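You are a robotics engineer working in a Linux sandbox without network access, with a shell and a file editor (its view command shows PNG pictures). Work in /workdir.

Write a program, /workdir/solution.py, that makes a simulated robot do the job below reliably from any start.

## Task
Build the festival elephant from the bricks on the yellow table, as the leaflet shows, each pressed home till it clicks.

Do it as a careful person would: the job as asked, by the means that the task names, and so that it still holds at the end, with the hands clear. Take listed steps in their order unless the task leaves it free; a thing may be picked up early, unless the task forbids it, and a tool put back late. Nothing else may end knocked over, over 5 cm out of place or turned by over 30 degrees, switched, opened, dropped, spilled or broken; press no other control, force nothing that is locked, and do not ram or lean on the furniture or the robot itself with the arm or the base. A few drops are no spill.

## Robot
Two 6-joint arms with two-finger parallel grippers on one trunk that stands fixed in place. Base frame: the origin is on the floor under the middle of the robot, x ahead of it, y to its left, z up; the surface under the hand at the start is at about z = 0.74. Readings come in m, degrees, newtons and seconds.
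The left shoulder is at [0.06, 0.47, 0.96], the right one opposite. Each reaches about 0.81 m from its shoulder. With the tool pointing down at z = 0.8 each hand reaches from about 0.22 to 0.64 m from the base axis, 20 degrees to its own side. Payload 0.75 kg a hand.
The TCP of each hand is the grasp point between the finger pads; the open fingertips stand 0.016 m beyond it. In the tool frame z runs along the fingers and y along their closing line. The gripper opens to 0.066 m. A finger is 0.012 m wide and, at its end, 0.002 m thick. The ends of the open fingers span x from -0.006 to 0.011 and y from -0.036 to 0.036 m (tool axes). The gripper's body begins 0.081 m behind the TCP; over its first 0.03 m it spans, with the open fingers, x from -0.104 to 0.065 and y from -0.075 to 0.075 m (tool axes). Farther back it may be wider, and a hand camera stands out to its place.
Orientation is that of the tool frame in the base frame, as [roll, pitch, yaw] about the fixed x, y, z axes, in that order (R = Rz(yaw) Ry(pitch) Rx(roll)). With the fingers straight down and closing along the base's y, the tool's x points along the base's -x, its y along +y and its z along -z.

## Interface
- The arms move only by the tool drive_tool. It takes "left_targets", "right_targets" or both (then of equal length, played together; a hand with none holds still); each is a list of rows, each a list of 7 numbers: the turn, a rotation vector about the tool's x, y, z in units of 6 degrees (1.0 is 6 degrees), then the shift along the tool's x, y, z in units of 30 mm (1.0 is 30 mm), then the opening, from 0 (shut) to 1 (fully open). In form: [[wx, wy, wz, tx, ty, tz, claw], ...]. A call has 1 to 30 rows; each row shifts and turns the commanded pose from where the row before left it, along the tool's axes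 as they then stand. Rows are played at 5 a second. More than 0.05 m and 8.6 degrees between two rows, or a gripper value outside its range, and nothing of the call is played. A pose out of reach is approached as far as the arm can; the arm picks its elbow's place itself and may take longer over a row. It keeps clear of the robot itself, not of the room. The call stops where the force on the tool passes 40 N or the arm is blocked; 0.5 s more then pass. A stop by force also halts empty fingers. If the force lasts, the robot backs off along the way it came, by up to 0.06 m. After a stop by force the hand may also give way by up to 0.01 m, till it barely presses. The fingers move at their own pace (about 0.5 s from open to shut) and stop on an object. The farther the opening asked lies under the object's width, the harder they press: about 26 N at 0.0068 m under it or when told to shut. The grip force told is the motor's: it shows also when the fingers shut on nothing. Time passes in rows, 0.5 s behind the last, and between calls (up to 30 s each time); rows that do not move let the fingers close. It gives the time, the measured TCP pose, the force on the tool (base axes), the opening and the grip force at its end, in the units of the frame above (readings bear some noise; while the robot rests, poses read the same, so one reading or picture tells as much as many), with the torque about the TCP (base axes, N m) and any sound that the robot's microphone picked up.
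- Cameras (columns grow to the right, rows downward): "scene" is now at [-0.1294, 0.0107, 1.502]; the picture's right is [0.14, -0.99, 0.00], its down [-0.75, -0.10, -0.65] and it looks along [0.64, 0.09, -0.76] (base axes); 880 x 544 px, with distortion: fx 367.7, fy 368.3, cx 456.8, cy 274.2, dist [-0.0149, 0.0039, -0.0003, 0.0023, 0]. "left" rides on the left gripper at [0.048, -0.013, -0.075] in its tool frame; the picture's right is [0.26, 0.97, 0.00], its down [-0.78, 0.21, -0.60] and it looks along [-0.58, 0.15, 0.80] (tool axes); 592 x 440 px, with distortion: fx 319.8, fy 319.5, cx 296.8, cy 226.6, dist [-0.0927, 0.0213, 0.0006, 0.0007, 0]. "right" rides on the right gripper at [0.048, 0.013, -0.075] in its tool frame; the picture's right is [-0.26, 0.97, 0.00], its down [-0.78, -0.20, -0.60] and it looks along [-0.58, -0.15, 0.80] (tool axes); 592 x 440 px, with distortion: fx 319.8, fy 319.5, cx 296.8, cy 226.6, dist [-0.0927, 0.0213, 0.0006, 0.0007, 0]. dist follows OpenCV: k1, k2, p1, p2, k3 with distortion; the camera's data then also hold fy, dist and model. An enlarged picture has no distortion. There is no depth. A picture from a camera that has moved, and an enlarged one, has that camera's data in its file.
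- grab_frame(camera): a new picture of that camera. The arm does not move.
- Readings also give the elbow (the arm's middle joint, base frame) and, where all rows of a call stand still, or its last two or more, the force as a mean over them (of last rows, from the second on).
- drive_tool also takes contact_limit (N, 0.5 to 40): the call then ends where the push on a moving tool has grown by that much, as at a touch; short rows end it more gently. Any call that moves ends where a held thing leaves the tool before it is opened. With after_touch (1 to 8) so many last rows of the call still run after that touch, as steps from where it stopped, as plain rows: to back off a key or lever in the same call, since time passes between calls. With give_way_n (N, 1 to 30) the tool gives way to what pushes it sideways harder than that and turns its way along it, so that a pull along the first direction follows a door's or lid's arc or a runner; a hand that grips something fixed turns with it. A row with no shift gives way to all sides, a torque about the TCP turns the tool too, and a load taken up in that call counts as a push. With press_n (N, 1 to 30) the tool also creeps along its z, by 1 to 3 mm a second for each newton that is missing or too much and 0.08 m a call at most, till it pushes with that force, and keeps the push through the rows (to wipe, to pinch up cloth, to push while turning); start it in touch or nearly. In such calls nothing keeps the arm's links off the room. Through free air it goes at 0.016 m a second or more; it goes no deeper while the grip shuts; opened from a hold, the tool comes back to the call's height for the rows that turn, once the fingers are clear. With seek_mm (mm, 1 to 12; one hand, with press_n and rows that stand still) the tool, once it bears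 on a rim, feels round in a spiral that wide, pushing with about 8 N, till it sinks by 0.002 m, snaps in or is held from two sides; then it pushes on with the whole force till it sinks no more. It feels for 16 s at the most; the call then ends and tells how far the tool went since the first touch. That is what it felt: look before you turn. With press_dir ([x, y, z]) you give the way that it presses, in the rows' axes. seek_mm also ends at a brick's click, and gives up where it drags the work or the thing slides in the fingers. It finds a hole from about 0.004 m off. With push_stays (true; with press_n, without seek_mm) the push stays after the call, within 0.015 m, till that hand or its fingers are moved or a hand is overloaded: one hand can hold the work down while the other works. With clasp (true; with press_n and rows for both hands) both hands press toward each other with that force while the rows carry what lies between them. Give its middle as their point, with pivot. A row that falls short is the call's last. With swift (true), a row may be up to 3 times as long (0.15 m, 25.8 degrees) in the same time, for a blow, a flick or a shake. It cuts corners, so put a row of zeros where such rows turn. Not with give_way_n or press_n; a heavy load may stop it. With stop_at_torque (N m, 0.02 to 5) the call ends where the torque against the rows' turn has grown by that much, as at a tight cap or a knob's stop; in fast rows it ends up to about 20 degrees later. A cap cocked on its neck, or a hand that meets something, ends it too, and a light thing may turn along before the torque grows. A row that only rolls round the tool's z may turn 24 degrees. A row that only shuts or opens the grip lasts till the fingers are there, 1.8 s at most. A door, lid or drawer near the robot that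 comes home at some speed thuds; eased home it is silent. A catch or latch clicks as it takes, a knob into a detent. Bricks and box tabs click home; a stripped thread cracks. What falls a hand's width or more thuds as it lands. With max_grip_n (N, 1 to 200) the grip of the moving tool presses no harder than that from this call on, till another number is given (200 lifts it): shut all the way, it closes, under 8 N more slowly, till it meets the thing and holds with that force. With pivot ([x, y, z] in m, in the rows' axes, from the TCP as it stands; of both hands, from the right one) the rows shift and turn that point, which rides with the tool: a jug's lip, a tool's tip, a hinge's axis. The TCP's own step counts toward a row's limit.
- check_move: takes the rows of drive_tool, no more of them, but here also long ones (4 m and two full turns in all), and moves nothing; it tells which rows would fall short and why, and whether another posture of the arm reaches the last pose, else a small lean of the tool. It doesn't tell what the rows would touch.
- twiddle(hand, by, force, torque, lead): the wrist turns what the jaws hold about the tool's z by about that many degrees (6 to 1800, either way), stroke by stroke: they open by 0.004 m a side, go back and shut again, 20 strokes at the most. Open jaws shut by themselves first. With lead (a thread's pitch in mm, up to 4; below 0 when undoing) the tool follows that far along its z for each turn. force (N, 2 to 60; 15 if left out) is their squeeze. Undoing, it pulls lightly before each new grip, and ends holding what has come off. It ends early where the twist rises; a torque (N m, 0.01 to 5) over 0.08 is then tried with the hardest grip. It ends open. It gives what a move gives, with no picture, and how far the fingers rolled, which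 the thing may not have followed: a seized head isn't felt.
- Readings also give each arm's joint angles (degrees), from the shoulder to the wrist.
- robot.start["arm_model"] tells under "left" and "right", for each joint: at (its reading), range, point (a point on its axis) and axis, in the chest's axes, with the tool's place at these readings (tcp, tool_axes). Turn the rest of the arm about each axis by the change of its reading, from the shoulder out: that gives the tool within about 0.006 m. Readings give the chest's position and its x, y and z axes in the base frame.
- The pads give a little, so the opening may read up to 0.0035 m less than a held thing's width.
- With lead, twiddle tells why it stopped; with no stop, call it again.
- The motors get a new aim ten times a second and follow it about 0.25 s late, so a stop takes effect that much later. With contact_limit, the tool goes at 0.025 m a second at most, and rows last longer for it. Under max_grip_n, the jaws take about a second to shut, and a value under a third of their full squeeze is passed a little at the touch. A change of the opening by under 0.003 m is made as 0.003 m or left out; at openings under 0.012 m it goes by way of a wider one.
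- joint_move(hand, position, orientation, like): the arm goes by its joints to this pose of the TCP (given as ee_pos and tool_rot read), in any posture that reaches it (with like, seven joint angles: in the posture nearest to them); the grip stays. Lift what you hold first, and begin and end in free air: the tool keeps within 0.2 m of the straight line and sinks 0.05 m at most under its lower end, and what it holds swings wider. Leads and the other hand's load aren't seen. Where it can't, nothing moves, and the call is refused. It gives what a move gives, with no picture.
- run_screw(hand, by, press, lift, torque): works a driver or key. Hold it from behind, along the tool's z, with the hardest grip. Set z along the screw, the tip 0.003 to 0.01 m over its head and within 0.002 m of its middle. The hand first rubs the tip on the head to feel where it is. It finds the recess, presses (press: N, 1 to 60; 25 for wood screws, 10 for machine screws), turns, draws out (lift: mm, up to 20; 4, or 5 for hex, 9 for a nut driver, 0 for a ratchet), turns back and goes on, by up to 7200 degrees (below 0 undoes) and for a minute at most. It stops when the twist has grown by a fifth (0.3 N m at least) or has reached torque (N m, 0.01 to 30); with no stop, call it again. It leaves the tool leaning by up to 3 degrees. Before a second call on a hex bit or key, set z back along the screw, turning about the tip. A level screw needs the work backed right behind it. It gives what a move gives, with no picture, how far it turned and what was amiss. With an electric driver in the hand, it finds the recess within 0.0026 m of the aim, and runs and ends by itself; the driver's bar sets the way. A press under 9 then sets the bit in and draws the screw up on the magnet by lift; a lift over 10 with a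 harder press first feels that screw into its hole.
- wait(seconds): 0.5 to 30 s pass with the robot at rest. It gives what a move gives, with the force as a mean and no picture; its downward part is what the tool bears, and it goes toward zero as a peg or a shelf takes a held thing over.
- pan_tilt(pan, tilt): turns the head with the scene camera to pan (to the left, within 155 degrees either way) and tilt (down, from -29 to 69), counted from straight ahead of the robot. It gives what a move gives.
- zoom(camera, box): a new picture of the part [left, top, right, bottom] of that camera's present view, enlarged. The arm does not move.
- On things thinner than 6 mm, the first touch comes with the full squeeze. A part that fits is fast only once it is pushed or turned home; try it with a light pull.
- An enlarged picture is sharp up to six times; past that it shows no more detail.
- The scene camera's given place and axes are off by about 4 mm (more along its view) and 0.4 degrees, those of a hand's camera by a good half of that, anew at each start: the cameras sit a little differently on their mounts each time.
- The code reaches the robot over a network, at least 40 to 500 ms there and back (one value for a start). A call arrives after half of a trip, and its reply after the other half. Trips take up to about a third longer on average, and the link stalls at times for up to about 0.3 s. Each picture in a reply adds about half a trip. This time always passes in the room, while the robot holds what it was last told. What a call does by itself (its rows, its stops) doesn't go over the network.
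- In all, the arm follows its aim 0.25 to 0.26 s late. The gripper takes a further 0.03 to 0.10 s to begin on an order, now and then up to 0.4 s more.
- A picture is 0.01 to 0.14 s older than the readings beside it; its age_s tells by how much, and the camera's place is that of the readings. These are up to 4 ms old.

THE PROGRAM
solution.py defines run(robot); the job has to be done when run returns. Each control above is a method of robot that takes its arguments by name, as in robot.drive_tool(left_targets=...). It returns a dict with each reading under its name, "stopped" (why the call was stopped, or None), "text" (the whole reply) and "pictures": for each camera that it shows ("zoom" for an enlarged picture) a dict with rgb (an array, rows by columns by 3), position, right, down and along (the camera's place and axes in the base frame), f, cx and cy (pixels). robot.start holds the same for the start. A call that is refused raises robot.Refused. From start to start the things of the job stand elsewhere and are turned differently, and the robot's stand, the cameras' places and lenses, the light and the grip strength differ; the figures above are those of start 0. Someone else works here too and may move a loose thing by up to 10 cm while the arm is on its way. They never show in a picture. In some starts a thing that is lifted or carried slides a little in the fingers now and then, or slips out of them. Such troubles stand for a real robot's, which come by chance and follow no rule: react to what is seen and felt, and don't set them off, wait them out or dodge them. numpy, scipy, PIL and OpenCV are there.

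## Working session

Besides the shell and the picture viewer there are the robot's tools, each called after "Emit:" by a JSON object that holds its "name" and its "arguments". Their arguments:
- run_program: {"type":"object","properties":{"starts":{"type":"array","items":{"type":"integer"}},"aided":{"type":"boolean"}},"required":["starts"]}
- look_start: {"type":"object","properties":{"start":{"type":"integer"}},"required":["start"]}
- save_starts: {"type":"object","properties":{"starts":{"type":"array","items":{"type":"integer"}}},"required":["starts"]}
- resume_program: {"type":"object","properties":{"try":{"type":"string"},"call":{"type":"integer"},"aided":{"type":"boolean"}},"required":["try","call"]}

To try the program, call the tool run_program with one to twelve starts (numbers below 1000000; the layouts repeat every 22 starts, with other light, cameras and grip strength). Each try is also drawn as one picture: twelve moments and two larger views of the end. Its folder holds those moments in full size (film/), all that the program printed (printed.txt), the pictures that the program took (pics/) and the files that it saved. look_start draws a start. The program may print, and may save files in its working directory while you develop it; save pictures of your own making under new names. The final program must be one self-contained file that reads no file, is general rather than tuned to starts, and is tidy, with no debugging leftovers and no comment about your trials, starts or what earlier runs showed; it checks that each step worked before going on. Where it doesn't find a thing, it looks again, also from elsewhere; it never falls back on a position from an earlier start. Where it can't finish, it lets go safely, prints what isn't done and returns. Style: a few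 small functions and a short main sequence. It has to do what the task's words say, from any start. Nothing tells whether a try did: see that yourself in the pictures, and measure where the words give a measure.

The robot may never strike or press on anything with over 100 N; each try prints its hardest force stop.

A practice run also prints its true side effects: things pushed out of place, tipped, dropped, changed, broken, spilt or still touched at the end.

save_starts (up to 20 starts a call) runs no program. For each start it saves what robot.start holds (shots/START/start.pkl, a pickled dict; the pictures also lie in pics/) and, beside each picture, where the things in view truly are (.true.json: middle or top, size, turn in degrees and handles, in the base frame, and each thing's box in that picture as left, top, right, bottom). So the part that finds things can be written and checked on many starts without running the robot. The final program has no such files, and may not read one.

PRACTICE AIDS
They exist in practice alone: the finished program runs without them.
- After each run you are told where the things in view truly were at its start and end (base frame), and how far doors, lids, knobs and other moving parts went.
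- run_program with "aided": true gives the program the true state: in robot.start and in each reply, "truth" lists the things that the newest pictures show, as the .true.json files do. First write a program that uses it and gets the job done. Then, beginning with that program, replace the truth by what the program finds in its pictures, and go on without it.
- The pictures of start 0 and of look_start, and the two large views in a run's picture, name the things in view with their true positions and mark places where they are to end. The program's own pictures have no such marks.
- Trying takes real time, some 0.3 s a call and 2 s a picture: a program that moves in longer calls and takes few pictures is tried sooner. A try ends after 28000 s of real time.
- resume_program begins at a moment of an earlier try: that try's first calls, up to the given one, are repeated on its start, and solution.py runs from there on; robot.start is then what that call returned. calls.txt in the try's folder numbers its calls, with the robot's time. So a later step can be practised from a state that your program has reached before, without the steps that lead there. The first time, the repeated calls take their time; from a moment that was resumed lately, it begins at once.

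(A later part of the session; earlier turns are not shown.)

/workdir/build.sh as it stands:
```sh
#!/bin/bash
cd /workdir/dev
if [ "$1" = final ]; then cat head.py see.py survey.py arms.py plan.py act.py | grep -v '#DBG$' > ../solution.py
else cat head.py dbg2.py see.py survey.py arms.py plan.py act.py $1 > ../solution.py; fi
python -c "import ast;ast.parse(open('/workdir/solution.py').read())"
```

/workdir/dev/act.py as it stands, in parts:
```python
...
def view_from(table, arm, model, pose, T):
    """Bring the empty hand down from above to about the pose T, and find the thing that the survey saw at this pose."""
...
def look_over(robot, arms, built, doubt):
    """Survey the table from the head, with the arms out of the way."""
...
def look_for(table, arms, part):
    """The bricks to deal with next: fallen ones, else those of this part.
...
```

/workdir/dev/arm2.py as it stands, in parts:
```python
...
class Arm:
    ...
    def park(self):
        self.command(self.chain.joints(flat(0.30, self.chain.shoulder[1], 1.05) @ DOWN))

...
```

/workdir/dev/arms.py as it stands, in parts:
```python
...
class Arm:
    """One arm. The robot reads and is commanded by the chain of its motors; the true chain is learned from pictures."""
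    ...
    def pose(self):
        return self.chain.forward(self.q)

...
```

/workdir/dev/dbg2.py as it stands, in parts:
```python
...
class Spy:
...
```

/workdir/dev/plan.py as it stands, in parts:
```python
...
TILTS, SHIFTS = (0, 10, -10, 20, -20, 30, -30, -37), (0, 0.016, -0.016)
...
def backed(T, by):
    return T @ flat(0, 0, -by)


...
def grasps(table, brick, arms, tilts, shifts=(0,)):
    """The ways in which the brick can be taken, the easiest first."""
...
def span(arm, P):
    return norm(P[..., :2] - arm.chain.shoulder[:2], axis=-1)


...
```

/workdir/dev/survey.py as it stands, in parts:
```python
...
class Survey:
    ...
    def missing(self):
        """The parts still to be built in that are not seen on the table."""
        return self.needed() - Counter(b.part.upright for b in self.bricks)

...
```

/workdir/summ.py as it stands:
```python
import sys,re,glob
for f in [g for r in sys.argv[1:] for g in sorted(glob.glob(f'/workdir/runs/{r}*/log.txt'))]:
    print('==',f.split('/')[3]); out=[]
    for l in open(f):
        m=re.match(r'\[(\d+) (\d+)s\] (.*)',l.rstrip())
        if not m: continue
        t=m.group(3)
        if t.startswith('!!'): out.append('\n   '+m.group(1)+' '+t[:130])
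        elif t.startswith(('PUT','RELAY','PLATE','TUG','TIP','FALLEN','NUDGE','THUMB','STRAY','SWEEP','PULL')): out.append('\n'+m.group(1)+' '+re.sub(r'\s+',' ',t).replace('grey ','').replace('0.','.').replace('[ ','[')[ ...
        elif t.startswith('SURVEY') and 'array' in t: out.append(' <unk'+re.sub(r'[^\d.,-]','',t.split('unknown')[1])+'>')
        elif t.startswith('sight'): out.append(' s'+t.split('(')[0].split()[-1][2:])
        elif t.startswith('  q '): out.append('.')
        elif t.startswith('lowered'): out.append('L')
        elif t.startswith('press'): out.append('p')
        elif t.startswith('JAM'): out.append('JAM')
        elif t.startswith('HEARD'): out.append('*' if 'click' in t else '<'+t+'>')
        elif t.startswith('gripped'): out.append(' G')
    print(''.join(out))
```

```bash
cd /workdir/dev && cat plan.py replay.py ed.py util.py
```

```text
# ---------------------------------------------------------------- planning

Grasp = namedtuple('Grasp', 'cost arm hold width roll')  # hold: the tool's pose in the brick's frame
Tug = namedtuple('Tug', 'arm hold opening shut shift')  # shut: whether the fingers close on the thing
TILTS, SHIFTS = (0, 10, -10, 20, -20, 30, -30, -37), (0, 0.016, -0.016)
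SPARE = 0.016  # by which the fingers stand wider than a brick as they come down


def pinch(part, x, yaw, tilt):
    """The tool's pose on a brick, with the fingertips at its walls, tilted about their closing line."""
    height = max(part.top - 0.01, 0.009) + 0.0035 * abs(np.sin(np.radians(tilt)))
    return flat(x, 0, height, yaw) @ DOWN @ turn(0, tilt, 0) @ flat(0, 0, -0.012)


def tilt_of(T):
    return np.degrees(np.arcsin(np.clip(T[2, 0], -1, 1)))


def backed(T, by):
    return T @ flat(0, 0, -by)


def righting(part, hold):
    """How a brick in this hold is to be laid, with the cost: a tumbled one is rolled as far upright as the hand can lean."""
    up = part.rest[:3, 2]
    axis = np.cross(up if up[2] > -0.99 else -hold[:3, 2], (0, 0, 1))
    for angle in range(90, 44 if part.top > 0.03 else 79, -5) if norm(axis) > 0.1 else ():
        roll = turn(*axis / norm(axis) * angle) @ flat(0, 0, -part.top / 2)
        roll = raised(roll, -carry(roll, part.envelope)[:, 2].min())
        if carry(roll @ hold, hand_points(OPEN)[1])[:, 2].min() > 0.012:
            return (90 - angle) / 15, roll
    return 6 * (part.form == 'tumbled'), np.eye(4)


def grasps(table, brick, arms, tilts, shifts=(0,)):
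    """The ways in which the brick can be taken, the easiest first."""
    part, solids, found = brick.part, table.obstacles(brick), []
    for yaw, tilt, x in product(range(0, 360, 90), tilts + (38, -48) * (part.form == 'tumbled'), shifts):
        hold, width = pinch(part, x, yaw, tilt), 2 * part.half[int(yaw % 180 == 0)]
        on_slope = part.upright.form == 'slope' and abs(part.rest[:3, 0] @ hold[:3, 1]) > 0.5
        if width > 0.04 or on_slope or abs(x) > part.half[0] - 0.007 and x:
            continue
        T, (cost, roll) = brick.pose @ hold, righting(part, hold)
        room = min(clearance(T, width + SPARE, solids), clearance(backed(T, 0.06), OPEN, solids))
        cost += abs(tilt) / 40 + abs(x) / 0.03 + 100 * max(0, 0.012 - room) + (width < 0.02) / 2
        found += [Grasp(cost + abs(arm.chain.joints(T)[5]) / 400 + table.whim(), arm, hold, width, roll)
                  for arm in arms if room > 0 and arm.chain.reaches(T)]
    return sorted(found, key=lambda grasp: grasp.cost)


def direct_way(table, step, bricks, arm):
    """One of the bricks, a grasp and a pose on the plate with which the step is done in one carry; or None."""
    ways = []
    for brick in (b for b in bricks if b.part is step.part):
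        for grasp, yaw in product(grasps(table, brick, [arm], (0,)), range(0, 360, step.part.period)):
            seat = step.slot @ turn(0, 0, yaw)
            T, (shift, angle) = table.plate @ seat @ grasp.hold, apart(brick.pose, table.plate @ seat)
            if abs((table.plate @ step.slot)[:3, 1] @ T[:3, 1]) > 0.9 and arm.chain.reaches(T, 0.568):
                ways.append((grasp.cost + abs(arm.chain.joints(T)[5]) / 200 + angle * (shift < 0.008), brick, grasp, seat))
    return min(ways, key=lambda way: way[0])[1:] if ways else None


def span(arm, P):
    return norm(P[..., :2] - arm.chain.shoulder[:2], axis=-1)


def well_turned(part, place, builder):
    """Whether the builder can go on from there: with a slope either way round, with a tumbled brick by rolling it."""
    angle = abs(wrap(bearing(place[:, 0]) - bearing(place[:3, 3] - builder.chain.shoulder)))
    if part.form == 'tumbled':
        return place[2, 2] < 0.99 or angle < 35
    return part.period < 360 or 28 < angle < 152


def relay_way(table, brick, arms, builder, merit, avoid=False):
    """A grasp and a free place to lay the brick. Merit rates points of the table; it is infinite where they won't do."""
    spacing, solids = table.spacing(brick, avoid), table.obstacles(brick)
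    points, room = GRID[::8, ::8].reshape(-1, 3), spacing[::8, ::8].ravel()
    away = norm(points - brick.pose[:3, 3], axis=1)
    cost = merit(points) + away + 20 * np.maximum(0, norm(brick.part.half) + 0.035 - room)
    usable = np.isfinite(cost) & (room > brick.part.half.min() + 0.02) & (points[:, 0] > 0.265) & (away > 0.02)
    rim, ways = brick.part.model.points[::4], []
    for grasp in grasps(table, brick, arms, TILTS, SHIFTS)[:24]:
        hold = grasp.roll @ grasp.hold
        near = np.flatnonzero(usable & (span(grasp.arm, points) < 0.57 + 0.2 * norm(hold[:2, 2])))
        for i, yaw in product(near[np.argsort(cost[near])][:150], (0, 30, -30, 60, -60, 90, -90)):
            heading = bearing(points[i] - grasp.arm.chain.shoulder) + yaw
            place = flat(*points[i], heading - bearing(-hold[:, 0]) + 180 * (hold[2, 0] > 0.05)) @ grasp.roll
            T = place @ grasp.hold
            if (well_turned(brick.part, place, builder) and grasp.arm.chain.stretch(T) < 0.572
                    and spacing[cell(carry(place, rim))].min() > 0.022
                    and clearance(T, grasp.width + SPARE, solids) > 0.01 and grasp.arm.chain.reaches(T)):
                ways.append((grasp.cost + cost[i], grasp, place))
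                break
    return min(ways, key=lambda way: way[0])[1:] if ways else None


def sweep(bodies, shift, margin):
    """The cells that these bodies pass over as they slide."""
    return grown(footprint([np.vstack([P, P + shift]) for P in bodies]), margin)


def in_the_way(table, lane, but=None):
    return [b for b in table.bricks if b is not but and (footprint(b.part.model.bulk(b.pose)) & lane).any()]


def handy(points, arm, other, slack=0.0):
    """Whether a plate there suits this arm and leaves room for the other to pass bricks over."""
    return (abs(span(arm, points) - 0.405) < 0.045 + slack) & (span(other, points) > 0.74 - slack) & (points[..., 0] > 0.34 - slack)


def plate_ways(table, arms):
    """Arms and shifts that would bring the plate to a handy place, the least work first."""
    here, bodies, ways = table.plate[:3, 3], table.stage.bulk(table.plate)[:1], []
    points = GRID[::10, ::10].reshape(-1, 3)
    for arm, other in (arms, arms[::-1]):
        passes = sum(span(arm, b.pose[:3, 3]) > 0.57 for b in table.bricks)
        shifts = points[handy(points, arm, other)] - here
        for shift in shifts[np.argsort(norm(shifts, axis=1))][:70]:
            lane = sweep(bodies, shift, 0.018)
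            if not (footprint([bodies[0] + shift]) & table.large).any() and not any((lane & u).any() for u in table.unknown):
                ways.append((norm(shift) + 0.06 * len(in_the_way(table, lane)) + 0.03 * passes, arm, shift, lane))
    return [way[1:] for way in sorted(ways, key=lambda way: way[0])]


def plate_touch(table, arm, shift):
    """The tool's pose on the plate, in the plate's frame, with both open fingertips on it; None if there is none."""
    solids, ways = table.obstacles(table.plate), []
    for x, y, yaw, tilt in product((0, 0.04, -0.04), (0, 0.036, -0.036), range(0, 360, 15), (0, -12, -24, -34, -42)):
        hold = flat(x, y, PLATE_H - 0.002, yaw) @ DOWN @ turn(0, tilt, 0) @ flat(0, 0, -0.018)
        T = table.plate @ hold
        if ((abs(carry(hold, box((0,), (-0.034, 0.034), (0.018,)))[:, :2]) < PLATE.half - 0.005).all()
                and arm.chain.stretch(T) < 0.56 and clearance(T, OPEN, solids) > 0.003):
            ways.append((np.hypot(x, y) / 0.02 - tilt / 30 + abs(wrap(bearing(-T[:, 0]) - bearing(T[:3, 3] - arm.chain.shoulder))) / 90, hold))
    holds = (hold for _, hold in sorted(ways, key=lambda way: way[0]))
    return next((h for h in holds if all(arm.chain.reaches(frame(s) @ table.plate @ h) for s in (0 * shift, shift))), None)


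def tug_holds(part):
    """Holds for drawing a brick along, with their cost: pinched low, even askew, or hooked over its far edge."""
    fold = 2 if part.half[0] > 0.02 else 4
    for yaw, tilt in product(range(0, 360, 10), (0, -25, -40, -50)):
        tool = DOWN @ turn(0, tilt, 0) @ flat(0, 0, -0.012)
        skew = abs(wrap(yaw * fold)) / fold * (part.form != 'round')
        if skew <= 30:
            for x in np.unique(np.array([-1, 0, 1]) * max(0, part.half[0] - 0.016)):
                yield skew / 30 - tilt / 50 + abs(x) / 0.1, flat(x, 0, 0.012, yaw) @ tool, 0.048 + 0.0006 * skew, True
        elif skew >= 60 and tilt <= -40:
            depth = part.half[1] / np.sin(np.radians(skew)) + 0.008
            yield 4.5 - skew / 30, turn(0, 0, yaw) @ flat(depth, 0, 0.02) @ tool, 0.02, False


def tug_way(table, brick, arms):
    """For a brick that can't be lifted where it lies: a way to draw it off, and the lane that has to be free for that."""
    solids, spacing, holds, ways = table.obstacles(*table.bricks), table.spacing(brick), [], []
    for arm, (cost, hold, opening, shut) in product(arms, tug_holds(brick.part)):
        T = brick.pose @ hold
        if arm.chain.reaches(T, 0.588) and clearance(T, opening, solids) > 0:
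            holds.append((cost + 40 * max(0, arm.chain.stretch(T) - 0.56) + 3 * table.whim(), arm, hold, opening, shut))
    for cost, arm, hold, opening, shut in sorted(holds, key=lambda h: h[0])[:24]:
        T = brick.pose @ hold
        fingers, body = (carry(T, P) for P in hand_points(opening))
        low = [P[P[:, 2] < TABLE + 0.03] for P in (fingers, body)] + brick.part.model.bulk(brick.pose)
        for yaw, length in product((0, 35, -35, 70, -70) if shut else (0,), (0.035, 0.07, 0.13)):
            shift = turn(0, 0, bearing(T[:, 0]) + yaw)[:3, 0] * length
            end, lane = brick.pose[:3, 3] + shift, sweep([P for P in low if len(P)], shift, 0.005)
            if (end[0] > 0.24 and all(clearance(frame(shift * t) @ T, opening, solids) > 0 for t in (0.5, 1))
                    and arm.chain.reaches(frame(shift) @ T, bend=7)):
                lack = max(0, span(arm, end) - 0.56) + max(0, 0.05 - spacing[cell(end)]) / 2
                work = 50 * lack + 8 * length + 2.5 * len(in_the_way(table, lane, brick))
                ways.append((cost + work, Tug(arm, hold, opening, shut, shift), lane))
    return min(ways, key=lambda way: way[0])[1:] if ways else None
import sys,glob,json,re,pickle,os
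sys.path.insert(0,'/workdir/dev')
import numpy as np, cv2
def load_lib(path='/workdir/solution.py'):
    import types
    L=types.ModuleType('L'); exec(compile(open(path).read(),path,'exec'),L.__dict__); return L
def pic(p):
    d=json.load(open(p[:-4]+'.json')); d['rgb']=cv2.imread(p)[...,::-1].copy(); return d
def pics(run): return sorted(glob.glob(f'/workdir/runs/{run}/pics/*.png'),key=lambda p:int(os.path.basename(p).split('_')[0]))
def start(n): return pickle.load(open(f'/workdir/shots/{n}/start.pkl','rb'))
def surveys(run):
    """lists of zoom tiles, one per survey"""
    out=[]
    for p in pics(run):
        if p.endswith('_scene.png'): out.append([])
        elif p.endswith('_zoom.png') and out: out[-1].append(p)
    return [o for o in out if len(o)==8]
def by_call(run):
    """call number -> picture path (whole tries only)"""
    calls=[l.split() for l in open(f'/workdir/runs/{run}/calls.txt') if l[0].isdigit()]
    n=[int(c[0]) for c in calls if c[-1] in('grab_frame','zoom')]
    P=[p for p in pics(run) if not os.path.basename(p).startswith('000')]
    return dict(zip(n[len(n)-len(P):],P))
def sub(f,a,b):
    s=open(f).read(); assert s.count(a)==1,(f,a,s.count(a)); open(f,'w').write(s.replace(a,b))
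def between(f,a,b,new):
    s=open(f).read(); assert s.count(a)==1,(f,a,s.count(a)); i=s.index(a); j=s.index(b,i+1) if b else len(s); open(f,'w').write(s[:i]+new+s[j:])
import sys,pickle,glob,time,numpy as np,cv2
np.set_printoptions(precision=4,suppress=True,linewidth=200)
KIND={'green base plate':'plate','grey two-by-two brick':'grey 2x2','grey two-by-six brick':'grey 2x6','grey two-by-two sloped brick':'grey slope','grey one-by-two brick':'grey 1x2','red two-by-four brick':'red 2x4','grey two-by-four brick':'grey 2x4','pink two-by-four brick':'pink 2x4','blue two-by-two brick':'blue 2x2','orange round brick':'orange round'}
def draw(L,view,items,blockers=(),k=2,crop=None):
    im=cv2.resize(view.rgb,None,fx=k,fy=k,interpolation=cv2.INTER_CUBIC)
    if len(blockers):
        h,w=view.rgb.shape[:2]
        U,V=np.meshgrid(np.arange(w),np.arange(h))
        K=np.array([[view.f[0],0,view.c[0]],[0,view.f[1],view.c[1]],[0,0,1]])
        xy=cv2.undistortPoints(np.stack([U,V],-1).reshape(-1,1,2).astype(np.float32),K,view.dist).reshape(h,w,2)
        P=L.carry(view.T,np.dstack([xy,np.ones((h,w))])*0.4)
        m=cv2.resize(L.hidden(view.eye,P,blockers).astype(np.uint8),None,fx=k,fy=k)
        cv2.drawContours(im,cv2.findContours(m,cv2.RETR_LIST,cv2.CHAIN_APPROX_NONE)[0],-1,(0,255,255),1)
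    for it in items:
        model,T=it[:2]; b=it[2] if len(it)>2 else blockers
        i,s=L.support(view,model,T,b)
        uv=(view.project(L.carry(T,model.points[i]))+0.5)*k-0.5
        for (u,v),q in zip(uv,s): cv2.circle(im,(int(u*16),int(v*16)),16,(0,255,0) if q>0.4 else (255,0,255),-1,cv2.LINE_AA,4)
    if crop is not None:
        c=(view.project(crop[0][None])[0]*k).astype(int); r=crop[1]
        im=np.pad(im,((r,r),(r,r),(0,0)))[max(c[1],0):max(c[1],0)+2*r,max(c[0],0):max(c[0],0)+2*r]
        im=np.pad(im,((0,2*r-im.shape[0]),(0,2*r-im.shape[1]),(0,0)))
    return im
def sheet(ims,cols,out='pics/m1.png'):
    H=max(i.shape[0] for i in ims);W=max(i.shape[1] for i in ims)
    m=np.zeros((H*((len(ims)+cols-1)//cols),W*cols,3),np.uint8)
    for k,i in enumerate(ims): m[k//cols*H:k//cols*H+i.shape[0],k%cols*W:k%cols*W+i.shape[1]]=i
    cv2.imwrite(out,m[...,::-1])
```

View /workdir/runs/036_start7/film.png

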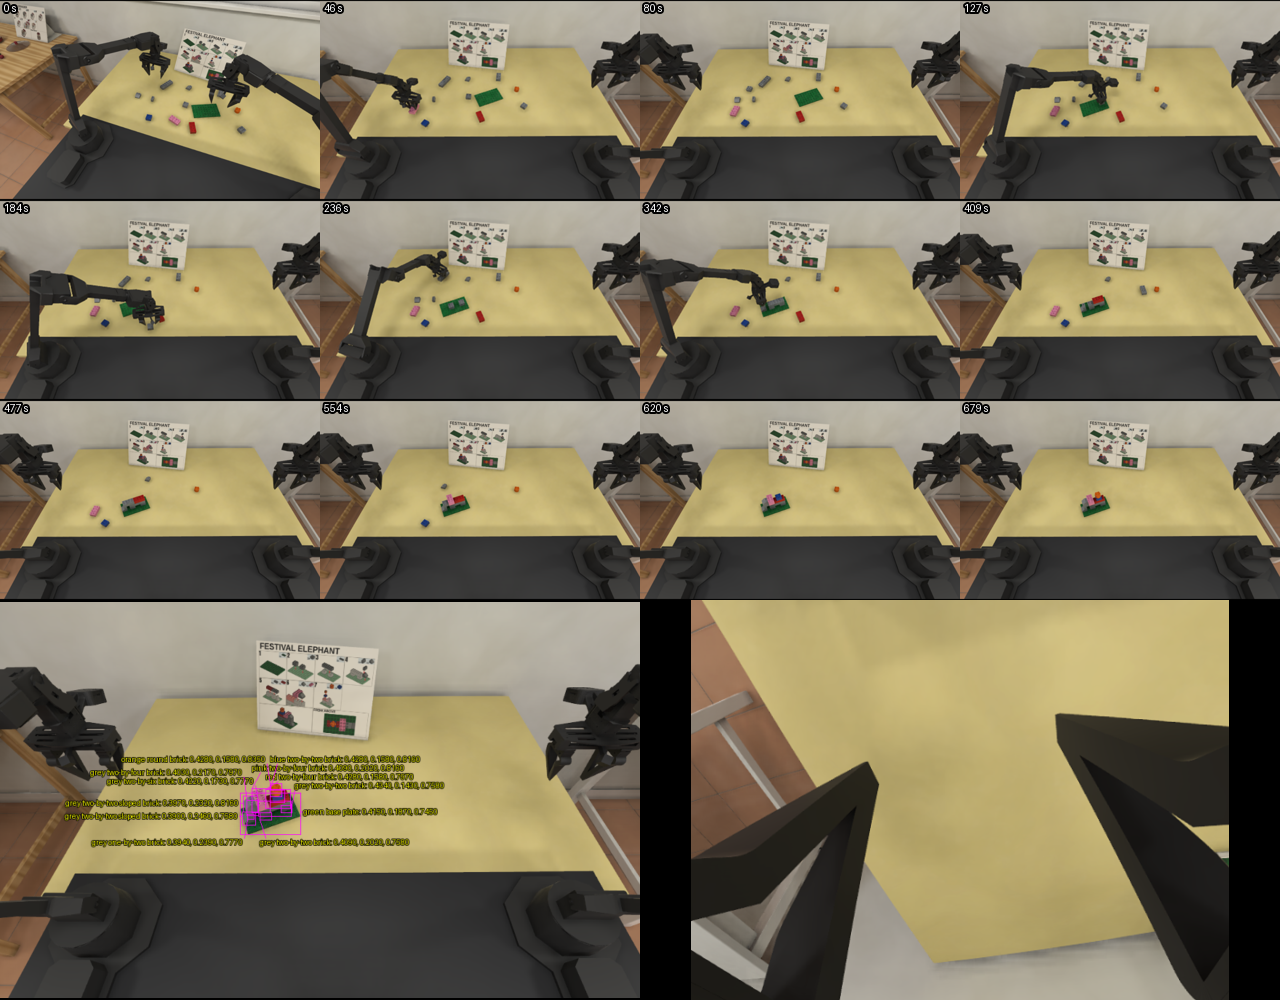

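```bash
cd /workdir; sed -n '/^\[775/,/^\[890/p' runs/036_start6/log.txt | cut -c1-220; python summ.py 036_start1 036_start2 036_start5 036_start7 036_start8
```

```text
[775 865s] sight green plate 0.83 (1.6 1.5 0.5 | 0.0 0.1 0.0)
[775 865s] PUT 10 orange round left [ 0.312 -0.012]
[778 868s] sight orange round 0.84 (-0.2 1.9 -1.1 | 0.2 -0.2 0.1)
[780 870s] sight orange round 0.85 (-0.1 0.1 0.1 | 0.0 0.0 0.1)
[780 870s] off (0.9 0.9 -29.9 | -0.2 0.3 0.1)
[782 871s] sight orange round 0.81 (-0.1 -0.2 0.8 | 0.0 -0.4 -0.1)
[782 871s] off (0.5 1.0 1.8 | -0.0 0.5 0.1)
[785 873s] sight orange round 0.81 (0.1 -0.4 -0.2 | -0.3 0.2 -0.0)
[785 873s] off (0.7 0.2 1.8 | -0.2 0.3 0.1)
[788 875s] sight orange round 0.79 (-0.2 0.4 -0.7 | 0.1 -0.0 0.2)
[788 875s] off (1.3 -0.6 1.0 | 0.0 -0.1 0.2)
[789 876s] gripped 0.0301 (-0.3 1.7 -1.0 | -0.0 -0.4 0.2)
[790 878s] !! the left hand was stopped: stopped in row 8 (left hand): the held thing left the tool; the commanded pose is now the measured one 
[803 893s] SURVEY 10 plate q 0.87 [0.406 0.192] 1 [('tumbled orange round', array([ 0., -0., -1.]), '(294.8 3.5 740.0 | 0.0 0.0 70.0)')] unknown []
[803 893s] RELAY tumbled orange round [0.295 0.003] roll 89 right t38 [ 0.308 -0.002]
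[806 899s] sight orange round 0.8 (-1.0 2.5 0.2 | 0.0 -0.0 -12.1)
[806 899s]   bias [-0.2 -0.3 -0.   0.2  0.6 -0.1] [ 4.   2.4 -0.8]
[808 900s] sight orange round 0.79 (0.3 0.5 -0.1 | -0.0 -0.0 -12.0)
[808 900s] off (-2.1 4.5 -30.3 | 7.7 0.0 -9.4)
[811 903s] sight orange round 0.82 (1.2 0.2 0.0 | -0.0 -0.0 11.9)
[811 903s] off (1.9 -2.1 0.1 | -7.5 -0.1 8.7)
[812 904s] gripped 0.0303 (0.3 2.4 0.2 | -0.1 -0.0 -12.1)
[816 911s] laid (-2.9 -1.6 -1.5 | 0.3 -0.2 -0.9) [-4.5 -8.   9.8]
[831 928s] SURVEY 10 plate q 0.87 [0.406 0.192] 0 [] unknown [array([ 0.323, -0.017])]
[833 932s] sight green plate 0.83 (2.1 0.8 0.3 | -0.0 0.1 0.1)
[833 932s]   bias [-0.1  0.  -0.2  0.6  1.5  2.6] [6.6 3.3 1.3]
[834 934s]    stray orange round 0.0683 0.54 -0.009
[838 938s] SWEEP left []
[841 941s] SWEEP right []
[844 945s] SWEEP left []
[847 947s] SWEEP right []
[850 951s] SWEEP left []
[853 959s] SWEEP right [('tumbled orange round', array([ 0.307, -0.008,  0.74 ]))]
[854 962s] RELAY tumbled orange round [ 0.307 -0.008] roll 70 right t20 [0.29  0.032]
[857 965s] sight orange round 0.57 (9.2 -8.9 -0.1 | -0.0 -0.0 0.2)
[859 967s] sight orange round 0.49 (-3.7 -2.0 0.1 | 0.0 0.0 -0.4)
[859 967s] off (1.0 -4.1 -29.8 | -0.2 0.1 -0.5)
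[862 969s] sight orange round 0.61 (3.0 2.5 0.1 | -0.0 -0.0 0.6)
[862 969s] off (0.8 5.4 0.8 | -0.5 0.4 0.4)
[865 971s] sight orange round 0.61 (-0.1 -0.3 0.1 | -0.0 -0.0 0.2)
[865 971s] off (0.3 0.9 2.7 | -0.8 0.2 0.2)
[868 975s] sight orange round 0.63 (0.2 0.1 0.2 | -0.0 -0.0 0.1)
[868 975s] off (-0.3 0.8 0.8 | 0.1 0.1 -0.1)
[869 976s] gripped 0.0304 (7.3 -7.8 0.2 | 0.0 -0.0 0.7)
[872 981s] laid (-1.1 -1.4 0.2 | 0.2 -0.1 -0.7) [ 0.6 -1.8  5.4]
[887 992s] SURVEY 10 plate q 0.87 [0.406 0.192] 1 [] unknown []
[889 995s] sight green plate 0.83 (1.1 1.4 0.3 | 0.0 0.1 0.1)
[889 995s] PUT 10 orange round left [0.296 0.017]
[892 998s] sight orange round 0.84 (0.5 -0.1 -0.7 | 0.4 -0.0 0.1)
[894 999s] sight orange round 0.83 (-0.2 -0.4 0.0 | -0.4 -0.0 0.0)
[894 999s] off (0.7 -1.2 -30.8 | 0.1 0.8 0.5)
[896 1001s] sight orange round 0.78 (0.3 0.0 0.5 | -0.1 -0.1 0.1)
[896 1001s] off (0.0 -1.1 -0.5 | 0.2 0.3 -0.0)
[897 1002s] gripped 0.0301 (0.6 -0.4 -0.1 | -0.1 -0.1 0.1)
[899 1008s] first (1.3 1.2 0.5 | 0.1 0.1 0.0)
[899 1008s]   q 0.73 0.82 (0.3 -0.6 51.5 | -0.0 0.3 0.2) H (0.0 -1.6 0.1 | -0.2 0.2 0.0) F [ 2.7 -1.4 -0.5]
[901 1010s]   q 0.71 0.84 (0.5 0.1 17.6 | 0.1 0.2 0.2) H (0.0 -1.6 0.1 | -0.2 0.2 0.0) F [-0.3 -1.2  0.8]
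[904 1013s]   q 0.73 0.85 (0.3 0.3 7.5 | 0.2 -0.1 0.1) H (-0.0 -1.7 -0.0 | -0.3 0.1 -0.0) F [0.4 0.2 1.4]
[905 1014s] lowered
[906 1015s] press 7 [ 0.7  0.6 11.3]
[907 1017s]   q 0.75 0.85 (-0.1 0.1 2.0 | 0.1 0.2 0.2) H (0.0 -1.6 0.2 | -0.3 0.5 -0.1) F [ 0.7  0.6 11.3]
[908 1019s] HEARD click
[908 1019s] press 13 [ 2.6 -1.9 12.4]
[924 1032s] SURVEY 11 plate q 0.86 [0.405 0.192] 0 [] unknown []
[924 1033s] FINAL [0.54, 0.28, 0.41, 0.35, 0.0, 0.0, 0.48, 0.25, 0.23, 0.17, 0.33, 0.3]
== 036_start1

12 PLATE right [.504 -.26 ] t0 [-.034 -.04 ]: s95 s91
34 PUT 0 2x2 right [.389 -.091]: s87 s86 s85 G....Lp.*p s89
73 PUT 1 2x2 right [.398 -.172]: s86 s85 s85 G......Lp.*p
116 RELAY 2x6 [.407 .198] roll 0 left t0 [.314 .02 ]: s87 s86 s86 G s88
144 PUT 2 2x6 right [.314 .021]: s87 s85 s84 G....Lp.p.p.*p
185 RELAY slope [.421 .012] roll 0 right t-10 [.394 -.028]: s83 s79 s78 G s85
214 PUT 3 slope right [.393 -.029]: s76 s78 s8 G....Lp..Lp.*p s85
262 PUT 4 1x2 right [.478 -.095]: s81 s83 s8 G......L*p
304 RELAY red 2x4 [.645 -.214] roll 0 right t-30 [.458 -.14 ]: s87 s84 s85 G s84
333 PUT 5 red 2x4 right [.464 -.14 ]: s9 s89 s87 G....Lp.p.p*p s85
376 PUT 6 2x4 right [.333 -.168]: s82 s79 s77 G...Lp.*p s87
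413 PUT 7 pink 2x4 right [.635 -.543]: s88 s87 s84 G....Lp.*p
451 RELAY slope [.557 -.105] roll 0 right t-10 [.522 -.156]: s85 s8 s79 G s85
480 PUT 8 slope right [.522 -.157]: s87 s86 s81 G...Lp.pp*p
518 RELAY blue 2x2 [.479 .06 ] roll 0 left t-10 [.394 -.028]: s89 s87 s84 G s85
547 PUT 9 blue 2x2 right [.394 -.027]: s89 s89 s86 G....Lp.*p s84
587 PUT 10 orange round right [.569 -.406]: s85 s85 s78 G....Lp.*p
== 036_start2

12 RELAY 2x2 [.589 -.165] roll 0 right t-20 [.57 -.284]: s84 s83 s77 G s89
40 PUT 0 2x2 right [.571 -.285]: s82 s84 s8 G...Lp.p.*p
76 RELAY 2x2 [.612 .143] roll 0 left t-20 [.41 -.06]: s84
   78 !! a thing seems to have moved
92 RELAY 2x2 [.612 .143] roll 0 left t-20 [.41 -.06]: s84 s84 s8 s81 G s88
123 PUT 1 2x2 right [.402 -.058]: s84 s79 s8 G...Lp...Lp.*p
167 RELAY 2x6 [.483 .313] roll 0 left t0 [.314 -.044]: s86 s87 s87 G s86
195 PUT 2 2x6 right [.306 -.042]: s87 s84 s86 G...Lp.p.p.pp*p
235 RELAY slope [.399 .023] roll 0 left t0 [.362 -.012]: s79 s8 s77 G s83
264 PUT 3 slope right [.36 -.013]: s74 s75 s73 G....Lp..Lp.*p
309 RELAY 1x2 [.368 .426] roll 0 left t0 [.314 .02 ]: s78 s8 s69 s73 G s83
341 PUT 4 1x2 right [.313 .02 ]: s81 s77 s77 G...L*p
374 RELAY red 2x4 [.508 -.056] roll 0 right t-10 [.458 -.092]: s9 s86 s85 G s83
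403 PUT 5 red 2x4 right [.46 -.091]: s88 s85 s84 G......Lp.pppp*p
451 RELAY 2x4 [.485 .074] roll 0 left t-10 [.394 -.028]: s85 s83 s79 G s82
480 PUT 6 2x4 right [.393 -.031]: s85 s8 s79 G...Lp.p*p
516 RELAY pink 2x4 [.355 .186] roll 0 left t0 [.314 .02 ]: s84 s84 s82 G s84
545 PUT 7 pink 2x4 right [.312 .019]: s88 s82 s83 G....Lp..Lp....Lp.*p
603 RELAY slope [.581 .249] roll 0 left t0 [.346 .004]: s72 s73 s71 G s82
632 PUT 8 slope right [.345 .002]: s74 s74 s71 G.....Lp.*p
674 RELAY blue 2x2 [.638 .258] roll 0 left t-10 [.394 -.028]: s87 s82 s83 s84 G s82
706 PUT 9 blue 2x2 right [.393 -.028]: s88 s86 s82 s82 s83 G....Lp..Lp.*p
757 RELAY orange round [.561 .057] roll 0 left t-30 [.442 -.076]: s79 s75 s78 s76 s76 G s8
792 PUT 10 orange round right [.444 -.078]: s82 s8 s77 G...Lp.*p
== 036_start5

12 RELAY slope [.324 .253] roll 0 left t0 [.298 .356]: s75 s75 s74 G
38 PLATE left [.357 .007] t0 [-.007 .213]: s9
58 RELAY 2x2 [.632 .23 ] roll 0 left t-20 [.57 .324]: s8 s8 s74 G s87
86 PUT 0 2x2 left [.57 .324]: s81 s78 s79 G...Lp.p.*p
122 RELAY 2x2 [.489 -.281] roll 0 right t0 [.33 .004]: s78 s74 s74 G s86
150 PUT 1 2x2 left [.329 .002]: s81 s79 s78 s77 s78 s77 s79 G.....Lp.*p
202 RELAY 2x6 [.533 -.072] roll 0 right t-20 [.394 .052]: s77 s78 s8 G s85
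230 PUT 2 2x6 left [.393 .049]: s85 s86 s87 G.....Lp.p.p.*p s82
276 PUT 3 slope left [.298 .357]: s77 s73 s76 G....Lp.p.p*p s81
319 PUT 4 1x2 left [.515 .244]: s75 s78 s78 G...Lp....Lp.*p
367 RELAY red 2x4 [.436 -.206] roll 0 right t0 [.33 .004]: s83 s83 s84 G s83
396 PUT 5 red 2x4 left [.33 .003]: s84 s85 s84 G.....Lp.ppp*p
440 RELAY 2x4 [.296 -.176] roll 0 right t0 [.314 .004]: s79 s82 s79 G s82
469 PUT 6 2x4 left [.313 .002]: s81 s81 s81 G...Lp.p*p
505 RELAY pink 2x4 [.638 -.104] roll 0 right t-37 [.41 .068]: s78 s77 s78 G s83
534 PUT 7 pink 2x4 left [.409 .064]: s83 s8 s8 G.......Lp.*p s81
583 PUT 8 slope left [.564 .225]: s73 s81 s71 s74 s72 s74 s69 G....Lp.p*p
635 RELAY blue 2x2 [.5 .09] roll 0 left t-10 [.458 .116]: s84 s84 s84 G s8
664 PUT 9 blue 2x2 left [.459 .119]: s87 s85 s84 s85 s85 G...Lp.p....Lp.p.*p
722 RELAY orange round [.55 -.236] roll 0 right t0 [.33 .004]: s82 s81 s79 s79 G s81
754 PUT 10 orange round left [.328 .004]: s83 s82 s8 s78 s78 G....Lp.*p
== 036_start7

12 RELAY blue 2x2 [.324 .291] roll 0 left t0 [.298 .34 ]: s9 s88 s88 s87 G
41 RELAY pink 2x4 [.355 .142] roll 0 left t0 [.378 .42 ]: s87 s85 s82 G
67 RELAY 2x2 [.489 .11 ] roll 0 left t0 [.554 .372]: s82 s77 s77 G
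93 PLATE left [.486 -.016] t-34 [-.076 .216]: s9 s9
115 PUT 0 2x2 left [.555 .374]: s84 s84 s82 G....Lp.....Lp.*p
168 RELAY 2x2 [.415 -.228] roll 0 right t10 [.282 .084]: s85 s79 s78 G s89
197 PUT 1 2x2 left [.275 .085]: s87 s87 s88 s87 G...Lp.*p
234 RELAY 2x6 [.622 .283] roll 0 left t-10 [.586 .34 ]: s86 s19
   238 !! the grey 2x6 is not where it was seen
252 RELAY 2x6 [.677 .302] roll 0 left t-20 [.586 .34 ]: s85 s84 s83 s82 G s88
283 PUT 2 2x6 left [.587 .342]: s87 s86 s86 G...Lp.p.p.p*p s85
324 PUT 3 slope left [.464 .43 ]: s84 s85 s84 s84 G.....Lp...Lp.*p s82
380 PUT 4 1x2 left [.467 .326]: s78 s76 s74 G...Lp.*p s8
417 PUT 5 red 2x4 left [.34 .033]: s9 s88 s88 G...Lp.p.*p
454 TUG 2x4 [.665 -.088] right t-40 yaw 19 True [-.126 -.032]: s79
476 RELAY 2x4 [.541 -.112] roll 0 right t-10 [.378 .036]: s86 s85 s84 G s82
505 PUT 6 2x4 left [.375 .039]: s84 s83 s8 G.......Lp.pppppp* s84
559 PUT 7 pink 2x4 left [.378 .42 ]: s87 s84 s82 s83 G....Lp.*p
600 TUG slope [.648 .128] left t-40 yaw 89 True [-.066 .023]: s72
622 TUG slope [.582 .153] left t-25 yaw 89 True [-.003 .13 ]: s78 s78
646 PUT 8 slope left [.579 .283]: s78 s75 s73 G....Lp.p*p s76
687 PUT 9 blue 2x2 left [.298 .34 ]: s9 s87 s88 G...Lp.*p
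722 RELAY orange round [.549 -.201] roll 0 right t0 [.33 .004]: s85 s85 s79 G s76
751 PUT 10 orange round left [.328 .009]: s85 s85 s83 G.....Lp.*p
== 036_start8
 <unk0.742,-0.692>
12 RELAY slope [.466 .176] roll 0 left t0 [.554 .324]: s86 s84 s82 G <unk0.74,-0.692>
38 RELAY slope [.535 .155] roll 0 left t-10 [.49 .42]: s83 s01
   42 !! the grey slope is not where it was seen <unk0.74,-0.692>
56 RELAY slope [.48 .192] roll 0 left t0 [.33 .34]: s82 s81 s77 G <unk0.741,-0.692>
82 PLATE left [.48 .047] t-12 [-.07 .153]: s9 <unk0.741,-0.692> s87
104 PUT 0 2x2 left [.541 .477]: s8 s81 s81 G.....Lp.*p <unk0.743,-0.692>
144 RELAY 2x2 [.561 -.166] roll 0 right t-10 [.378 .036]: s81 s79 s76 G <unk0.731,-0.692> s85
172 PUT 1 2x2 left [.385 .042]: s84 s83 s82 G.....Lp.*p <unk0.741,-0.692> s85
214 PUT 2 2x6 left [.415 .324]: s88 s88 s86 G....Lp.p.pp*p <unk0.744,-0.692> s83
257 PUT 3 slope left [.336 .341]: s8 s79 s79 G....Lp.*p <unk0.741,-0.692> s81
297 PUT 4 1x2 left [.557 .246]: s81 s82 s78 G...L*p <unk0.743,-0.692>
330 RELAY red 2x4 [.387 -.308] roll 0 right t0 [.33 .004]: s88 s86 s87 G <unk0.743,-0.692> s79
359 PUT 5 red 2x4 left [.336 .009]: s89 s88 s86 G....Lp.p.p.p*p <unk0.742,-0.692>
402 RELAY 2x4 [.319 -.148] roll 0 right t0 [.314 .004]: s82 s79 s77 s78 G <unk0.74,-0.692> s8
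434 PUT 6 2x4 left [.316 .007]: s84 s82 s8 G......Lp.p.*p <unk0.742,-0.692>
480 RELAY pink 2x4 [.447 -.145] roll 0 right t0 [.33 .004]: s87 s83 s8 G <unk0.741,-0.692> s78
509 PUT 7 pink 2x4 left [.331 .006]: s89 s86 s85 G....Lp.p....Lp.*p <unk0.741,-0.692> s75
564 PUT 8 slope left [.557 .325]: s82 s81 s82 G...Lp.*p <unk0.741,-0.692> s75
601 PUT 9 blue 2x2 left [.288 .244]: s87 s88 s86 G...Lp.*p <unk0.74,-0.692>
636 TUG orange round [.619 -.063] right t-40 yaw 170 True [-.106 -.075]: s72 <unk0.743,-0.692>
658 RELAY orange round [.516 -.142] roll 0 right t0 [.346 .02 ]: s83 s81 s75 s77 s78 G <unk0.743,-0.692> s76
693 PUT 10 orange round left [.349 .022]: s85 s84 s82 G...Lp.*p <unk0.742,-0.692>
```

```bash
cd /workdir && cat res.py mont.py dev/r7.py dev/r8.py dev/t41.py; cat > dev/r9.py <<'EOF'

def run(robot):
    robot = Spy(robot)
    arms = [Arm(robot, hand) for hand in ('left', 'right')]
    robot.pan_tilt(pan=0, tilt=52)
    table = look_over(robot, arms, 0, 0)
    print([p.name for p in table.missing()])
    for arm in arms:
        with suppress(Setback):
            b = min(table.bricks, key=lambda b: abs(span(arm, b.pose[:3, 3]) - 0.45))
            g = grasps(table, b, [arm], TILTS)
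            if g: view_from(table, arm, b.part.model, b.pose, backed(b.pose @ g[0].hold, 0.07))
        arm.park()
    for p in list(table.missing()):
        try:
            print(look_for(table, arms, p)[0].pose[:3, 3])
        except Setback as e:
            print(e)
EOF
./build.sh r9.py
```

```text
"""res.py START FILE : debug build + FILE, whose go(robot) runs with robot.start patched for a resume."""
import sys,pickle,subprocess,numpy as np
S=pickle.load(open(f'/workdir/shots/{int(sys.argv[1])}/start.pkl','rb'))
def plain(x):
    if isinstance(x,dict): return {k:plain(v) for k,v in x.items() if k not in('rgb','text','truth')}
    return np.asarray(x).tolist() if isinstance(x,(np.ndarray,list,tuple)) else x
extra='\nSTART0=%r\n'%plain(S)+open(sys.argv[2]).read()+'''
_run=run
def run(robot):
    robot=Spy(robot); robot.start=START0
    arms=[Arm(robot,h) for h in ('left','right')]
    r=robot.wait(seconds=0.5)
    for a in arms:
        a.read(r); a.aim=a.q; a.opening=OPEN if a.width>0.06 else 0 if r[a.hand+'_finger_force']>5 else a.width
    go(robot,arms)
'''
open('/workdir/dev/_extra.py','w').write(extra); subprocess.run(['/workdir/build.sh','_extra.py'])
import sys
from PIL import Image
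def mont(files,out,cols=2,scale=1.0):
    ims=[Image.open(f).convert('RGB') for f in files]
    W=max(i.size[0] for i in ims); H=max(i.size[1] for i in ims)
    rows=(len(ims)+cols-1)//cols
    m=Image.new('RGB',(W*cols,H*rows))
    for k,im in enumerate(ims): m.paste(im,((k%cols)*W,(k//cols)*H))
    if scale!=1: m=m.resize((int(m.size[0]*scale),int(m.size[1]*scale)),Image.LANCZOS)
    m.save(out)
if __name__=='__main__':
    mont(sys.argv[3:], 'pics/m1.png', int(sys.argv[1]), float(sys.argv[2]))
_righting=righting
def tip(part,hold):
    """roll away from upright about the closing line"""
    up=part.rest[:3,2]
    axis=np.cross(-hold[:3,2],(0,0,1))
    if norm(axis)>0.3 and (up[2]>0.9 or np.cross(up,(0,0,1))@axis<-0.3 or SIDE[0]):
        if SIDE[0] and abs(up@hold[:3,1])<0.9: return 20,np.eye(4)
        for angle in (90,85):
            roll=turn(*axis/norm(axis)*angle)@flat(0,0,-part.top/2)
            roll=raised(roll,-carry(roll,part.envelope)[:,2].min())
            if carry(roll@hold,hand_points(OPEN)[1])[:,2].min()>0.012: return (90-angle)/15,roll
    return 20,np.eye(4)
SIDE=[False]
def views(arm,P,yaws=(0,70,-70)):
    for yaw in yaws:
        T=flat(*P[:2],0.845,bearing(P-arm.chain.shoulder)+yaw)@DOWN@flat(0.06,0,0)
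        arm.command(arm.chain.joints(T)); arm.look()
def run(robot):
    global righting,well_turned,TILTS
    robot=Spy(robot)
    arms=[Arm(robot,h) for h in ('left','right')]
    robot.pan_tilt(pan=0,tilt=52)
    righting=tip; well_turned=lambda *a:True; TILTS=(0,38,-48)
    done=[]
    for name,n in PLAN:
        try:
            table=look_over(robot,arms,0,0)
            cands=[b for b in table.bricks if b.part.name==name]
            for k in range(n):
                SIDE[0]=k==1 and name=='pink 2x4'
                way=None
                for b in cands:
                    merit=lambda P:np.where(abs(np.minimum(span(arms[0],P),span(arms[1],P))-0.40)<0.1,0,np.inf)
                    way=relay_way(table,b,arms,arms[0],merit)
                    if way and way[0].cost>15:
                        log('plain relay first'); Load(table,b,way[0]).lay(way[1]); table=look_over(robot,arms,0,0)
                        if k: way=None; break
                        b=min(table.bricks,key=lambda x:norm((x.pose-way[1])[:2,3])); way=relay_way(table,b,arms,arms[0],merit)
                    if way and way[0].cost<15: break
                    way=None
                if not way: log('no way',name,k); break
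                g,place=way
                log('TIP',name,k,g.arm.hand,round(tilt_of(g.hold)),b.pose[:2,3],place[:2,3])
                Load(table,b,g).lay(place)
                own=place@b.part.rest; up=own[:3,2]; log('own up',up)
                P=carry(place,np.array([0,0,b.part.top/2])); log('AT',name,P,CALLS[0])
                views(g.arm,P)
                table=look_over(robot,arms,0,0)
                if k+1<n:
                    g.arm.command(g.arm.chain.joints(flat(*P[:2],0.845,bearing(P-g.arm.chain.shoulder))@DOWN@flat(0.06,0,0))); v=g.arm.look()
                    fits=[(search(v,f.model,flat(*P[:2],TABLE),0.015,range(0,360,5),LOOSE),f) for f in b.part.upright.tumbles()]
                    log('forms',[(f.rest[:3,2].round(),round(x.quality,2)) for x,f in fits])
                    x,f=max(fits,key=lambda r:r[0].quality); cands=[Brick(f,level(x.pose))]
                    table.unknown=[u for u in table.unknown if norm(GRID[u].mean(0)[:2]-P[:2])>0.06]
                    table.bricks=[c for c in table.bricks if norm(c.pose[:2,3]-P[:2])>0.03]+cands
        except (Setback,robot.Refused) as why:
            log('!!',why); recover(arms)
    look_over(robot,arms,0,0)
def go(robot,arms):
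    doubt=0
    for k in range(20):
        try:
            table=look_over(robot,arms,BUILT,doubt)
            wanted=[b for b in table.bricks if b.part.form=='tumbled' or b.pose[2,3]!=TABLE]
            if not wanted: break
            P=wanted[0].pose[:3,3]
            bring_brick(table,arms,wanted,min(arms,key=lambda a:span(a,P)))
            doubt=0
        except (Setback,robot.Refused) as why:
            log('!!',why); recover(arms); doubt+=1
            if doubt>4: break
from replay import *
from util import sheet
import time
L=load_lib(); np.set_printoptions(precision=3,suppress=True,linewidth=200)
def draw(view,model,T,k=4,r=200):
    im=cv2.resize(view.rgb,None,fx=k,fy=k,interpolation=cv2.INTER_CUBIC)
    i=L.visible(view,model,T); P,uv,t,n=L.outline(view,model,T,i); s=L.support(view,uv[None],t,n)[0]
    for (u,v),q in zip((uv+0.5)*k-0.5,s): cv2.circle(im,(int(u*16),int(v*16)),20,(0,255,0) if q>0.4 else (255,0,255),-1,cv2.LINE_AA,4)
    c=(view.project(L.carry(T,np.array([[0,0,0.012]])))[0]*k).astype(int)
    im=np.pad(im,((r,r),(r,r),(0,0)))[max(c[1],0):max(c[1],0)+2*r,max(c[0],0):max(c[0],0)+2*r]
    return im
if __name__=='__main__':
    part=L.LEAFLET[4].part; ims=[]
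    for p in pics('030_start4')[-5:]:
        v=L.View(pic(p)); t0=time.time(); res=[]
        for f in part.tumbles():
            fit=L.search(v,f.model,L.flat(0.329,0.433,L.TABLE),0.02,range(0,360,5),L.LOOSE); res.append((fit,f))
            print(p[-12:],f.rest[:3,2].round(),round(fit.quality,2),fit.pose[:3,3],round(L.bearing(fit.pose[:,0])))
        fit,f=max(res,key=lambda r:r[0].quality); ims.append(draw(v,f.model,fit.pose)); print(time.time()-t0)
    sheet(ims,5,'../pics/m1.png')
```

Emit:
{"name": "run_program", "arguments": {"starts": [4,26]}}

```text
start 4: the program ran to its end; ended at 69 s after 45 calls; force stops 0; side effects: none; picture: runs/037_start4/film.png
truly, at the start (base frame, m): green base plate middle [0.39, 0.274, 0.745], turned -79.0 degrees; grey two-by-two brick middle [0.592, 0.406, 0.752], turned -24.0 degrees; grey two-by-two brick middle [0.643, -0.058, 0.752], turned -68.0 degrees; grey two-by-six brick middle [0.609, 0.106, 0.752], turned 8.0 degrees; grey two-by-two sloped brick middle [0.513, 0.185, 0.752], turned 12.0 degrees; grey one-by-two brick middle [0.319, 0.417, 0.752], turned 169.0 degrees; red two-by-four brick middle [0.513, -0.08, 0.752], turned -154.0 degrees; grey two-by-four brick middle [0.427, 0.012, 0.752], turned -82.0 degrees; pink two-by-four brick middle [0.487, 0.125, 0.752], turned 9.0 degrees; grey two-by-two sloped brick middle [0.553, 0.326, 0.752], turned 110.0 degrees; blue two-by-two brick middle [0.542, 0.254, 0.752], turned -47.0 degrees; orange round brick middle [0.212, -0.001, 0.752], turned -170.0 degrees
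truly, at the end (base frame, m): green base plate middle [0.39, 0.274, 0.745], turned -79.0 degrees; grey two-by-two brick middle [0.592, 0.406, 0.752], turned -24.0 degrees; grey two-by-two brick middle [0.643, -0.058, 0.752], turned -68.0 degrees; grey two-by-six brick middle [0.609, 0.106, 0.752], turned 8.0 degrees; grey two-by-two sloped brick middle [0.513, 0.185, 0.752], turned 12.0 degrees; grey one-by-two brick middle [0.319, 0.417, 0.752], turned 169.0 degrees; red two-by-four brick middle [0.513, -0.08, 0.752], turned -154.0 degrees; grey two-by-four brick middle [0.427, 0.012, 0.752], turned -82.0 degrees; pink two-by-four brick middle [0.487, 0.125, 0.752], turned 9.0 degrees; grey two-by-two sloped brick middle [0.553, 0.326, 0.752], turned 110.0 degrees; blue two-by-two brick middle [0.542, 0.254, 0.752], turned -47.0 degrees; orange round brick middle [0.212, -0.001, 0.752], turned -170.0 degrees
['orange round']
the orange round is not to be seen

start 26: the program ran to its end; ended at 91 s after 44 calls; force stops 0; side effects: none; picture: runs/037_start26/film.png
truly, at the start (base frame, m): green base plate middle [0.39, 0.274, 0.745], turned -79.0 degrees; grey two-by-two brick middle [0.592, 0.406, 0.752], turned -24.0 degrees; grey two-by-two brick middle [0.643, -0.058, 0.752], turned -68.0 degrees; grey two-by-six brick middle [0.609, 0.106, 0.752], turned 8.0 degrees; grey two-by-two sloped brick middle [0.513, 0.185, 0.752], turned 12.0 degrees; grey one-by-two brick middle [0.319, 0.417, 0.752], turned 169.0 degrees; red two-by-four brick middle [0.513, -0.08, 0.752], turned -154.0 degrees; grey two-by-four brick middle [0.427, 0.012, 0.752], turned -82.0 degrees; pink two-by-four brick middle [0.487, 0.125, 0.752],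 turned 9.0 degrees; grey two-by-two sloped brick middle [0.553, 0.326, 0.752], turned 110.0 degrees; blue two-by-two brick middle [0.542, 0.254, 0.752], turned -47.0 degrees; orange round brick middle [0.212, -0.001, 0.752], turned -170.0 degrees
truly, at the end (base frame, m): green base plate middle [0.39, 0.274, 0.745], turned -79.0 degrees; grey two-by-two brick middle [0.592, 0.406, 0.752], turned -24.0 degrees; grey two-by-two brick middle [0.643, -0.058, 0.752], turned -68.0 degrees; grey two-by-six brick middle [0.609, 0.106, 0.752], turned 8.0 degrees; grey two-by-two sloped brick middle [0.513, 0.185, 0.752], turned 12.0 degrees; grey one-by-two brick middle [0.319, 0.417, 0.752], turned 169.0 degrees; red two-by-four brick middle [0.513, -0.08, 0.752], turned -154.0 degrees; grey two-by-four brick middle [0.427, 0.012, 0.752], turned -82.0 degrees; pink two-by-four brick middle [0.487, 0.125, 0.752], turned 9.0 degrees; grey two-by-two sloped brick middle [0.553, 0.326, 0.752], turned 110.0 degrees; blue two-by-two brick middle [0.542, 0.254, 0.752], turned -47.0 degrees; orange round brick middle [0.212, -0.001, 0.752], turned -170.0 degrees
['orange round']
the orange round is not to be seen
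```

```bash
cd /workdir && cat runs/037_start4/log.txt | cut -c1-150; ls runs/037_start4/pics/*.png | tail -12; python mont.py 4 0.55 $(ls runs/037_start4/pics/*.png | tail -8) $(ls runs/037_start26/pics/*.png | tail -8 | head -4)
```

```text
[12 13s] SURVEY 0 plate q 0.93 [0.393 0.274] 10 [] unknown []
[14 16s] sight grey slope 0.78 (-3.3 -4.0 -3.5 | -2.1 0.5 1.5)
[14 16s]   bias [ 0.5 -0.1  0.  -2.3  0.2  0. ] [ 1.8 -1.8  2.3]
[18 21s] sight red 2x4 0.87 (-8.9 -2.1 -2.3 | -1.3 -0.4 3.1)
[18 21s]   bias [-1.8 -0.3  0.2  1.2 -0.5  0.9] [-2.2 10.8  0.1]
[22 25s] SWEEP left []
[25 30s] SWEEP right []
[28 34s] SWEEP left []
[31 37s] SWEEP right []
[34 42s] SWEEP left []
[37 46s] SWEEP right []
[41 51s] SWEEP left []
[44 54s] SWEEP right []
runs/037_start4/pics/012_zoom.png
runs/037_start4/pics/013_zoom.png
runs/037_start4/pics/016_left.png
runs/037_start4/pics/021_right.png
runs/037_start4/pics/026_left.png
runs/037_start4/pics/030_right.png
runs/037_start4/pics/034_left.png
runs/037_start4/pics/038_right.png
runs/037_start4/pics/042_left.png
runs/037_start4/pics/046_right.png
runs/037_start4/pics/051_left.png
runs/037_start4/pics/054_right.png
```

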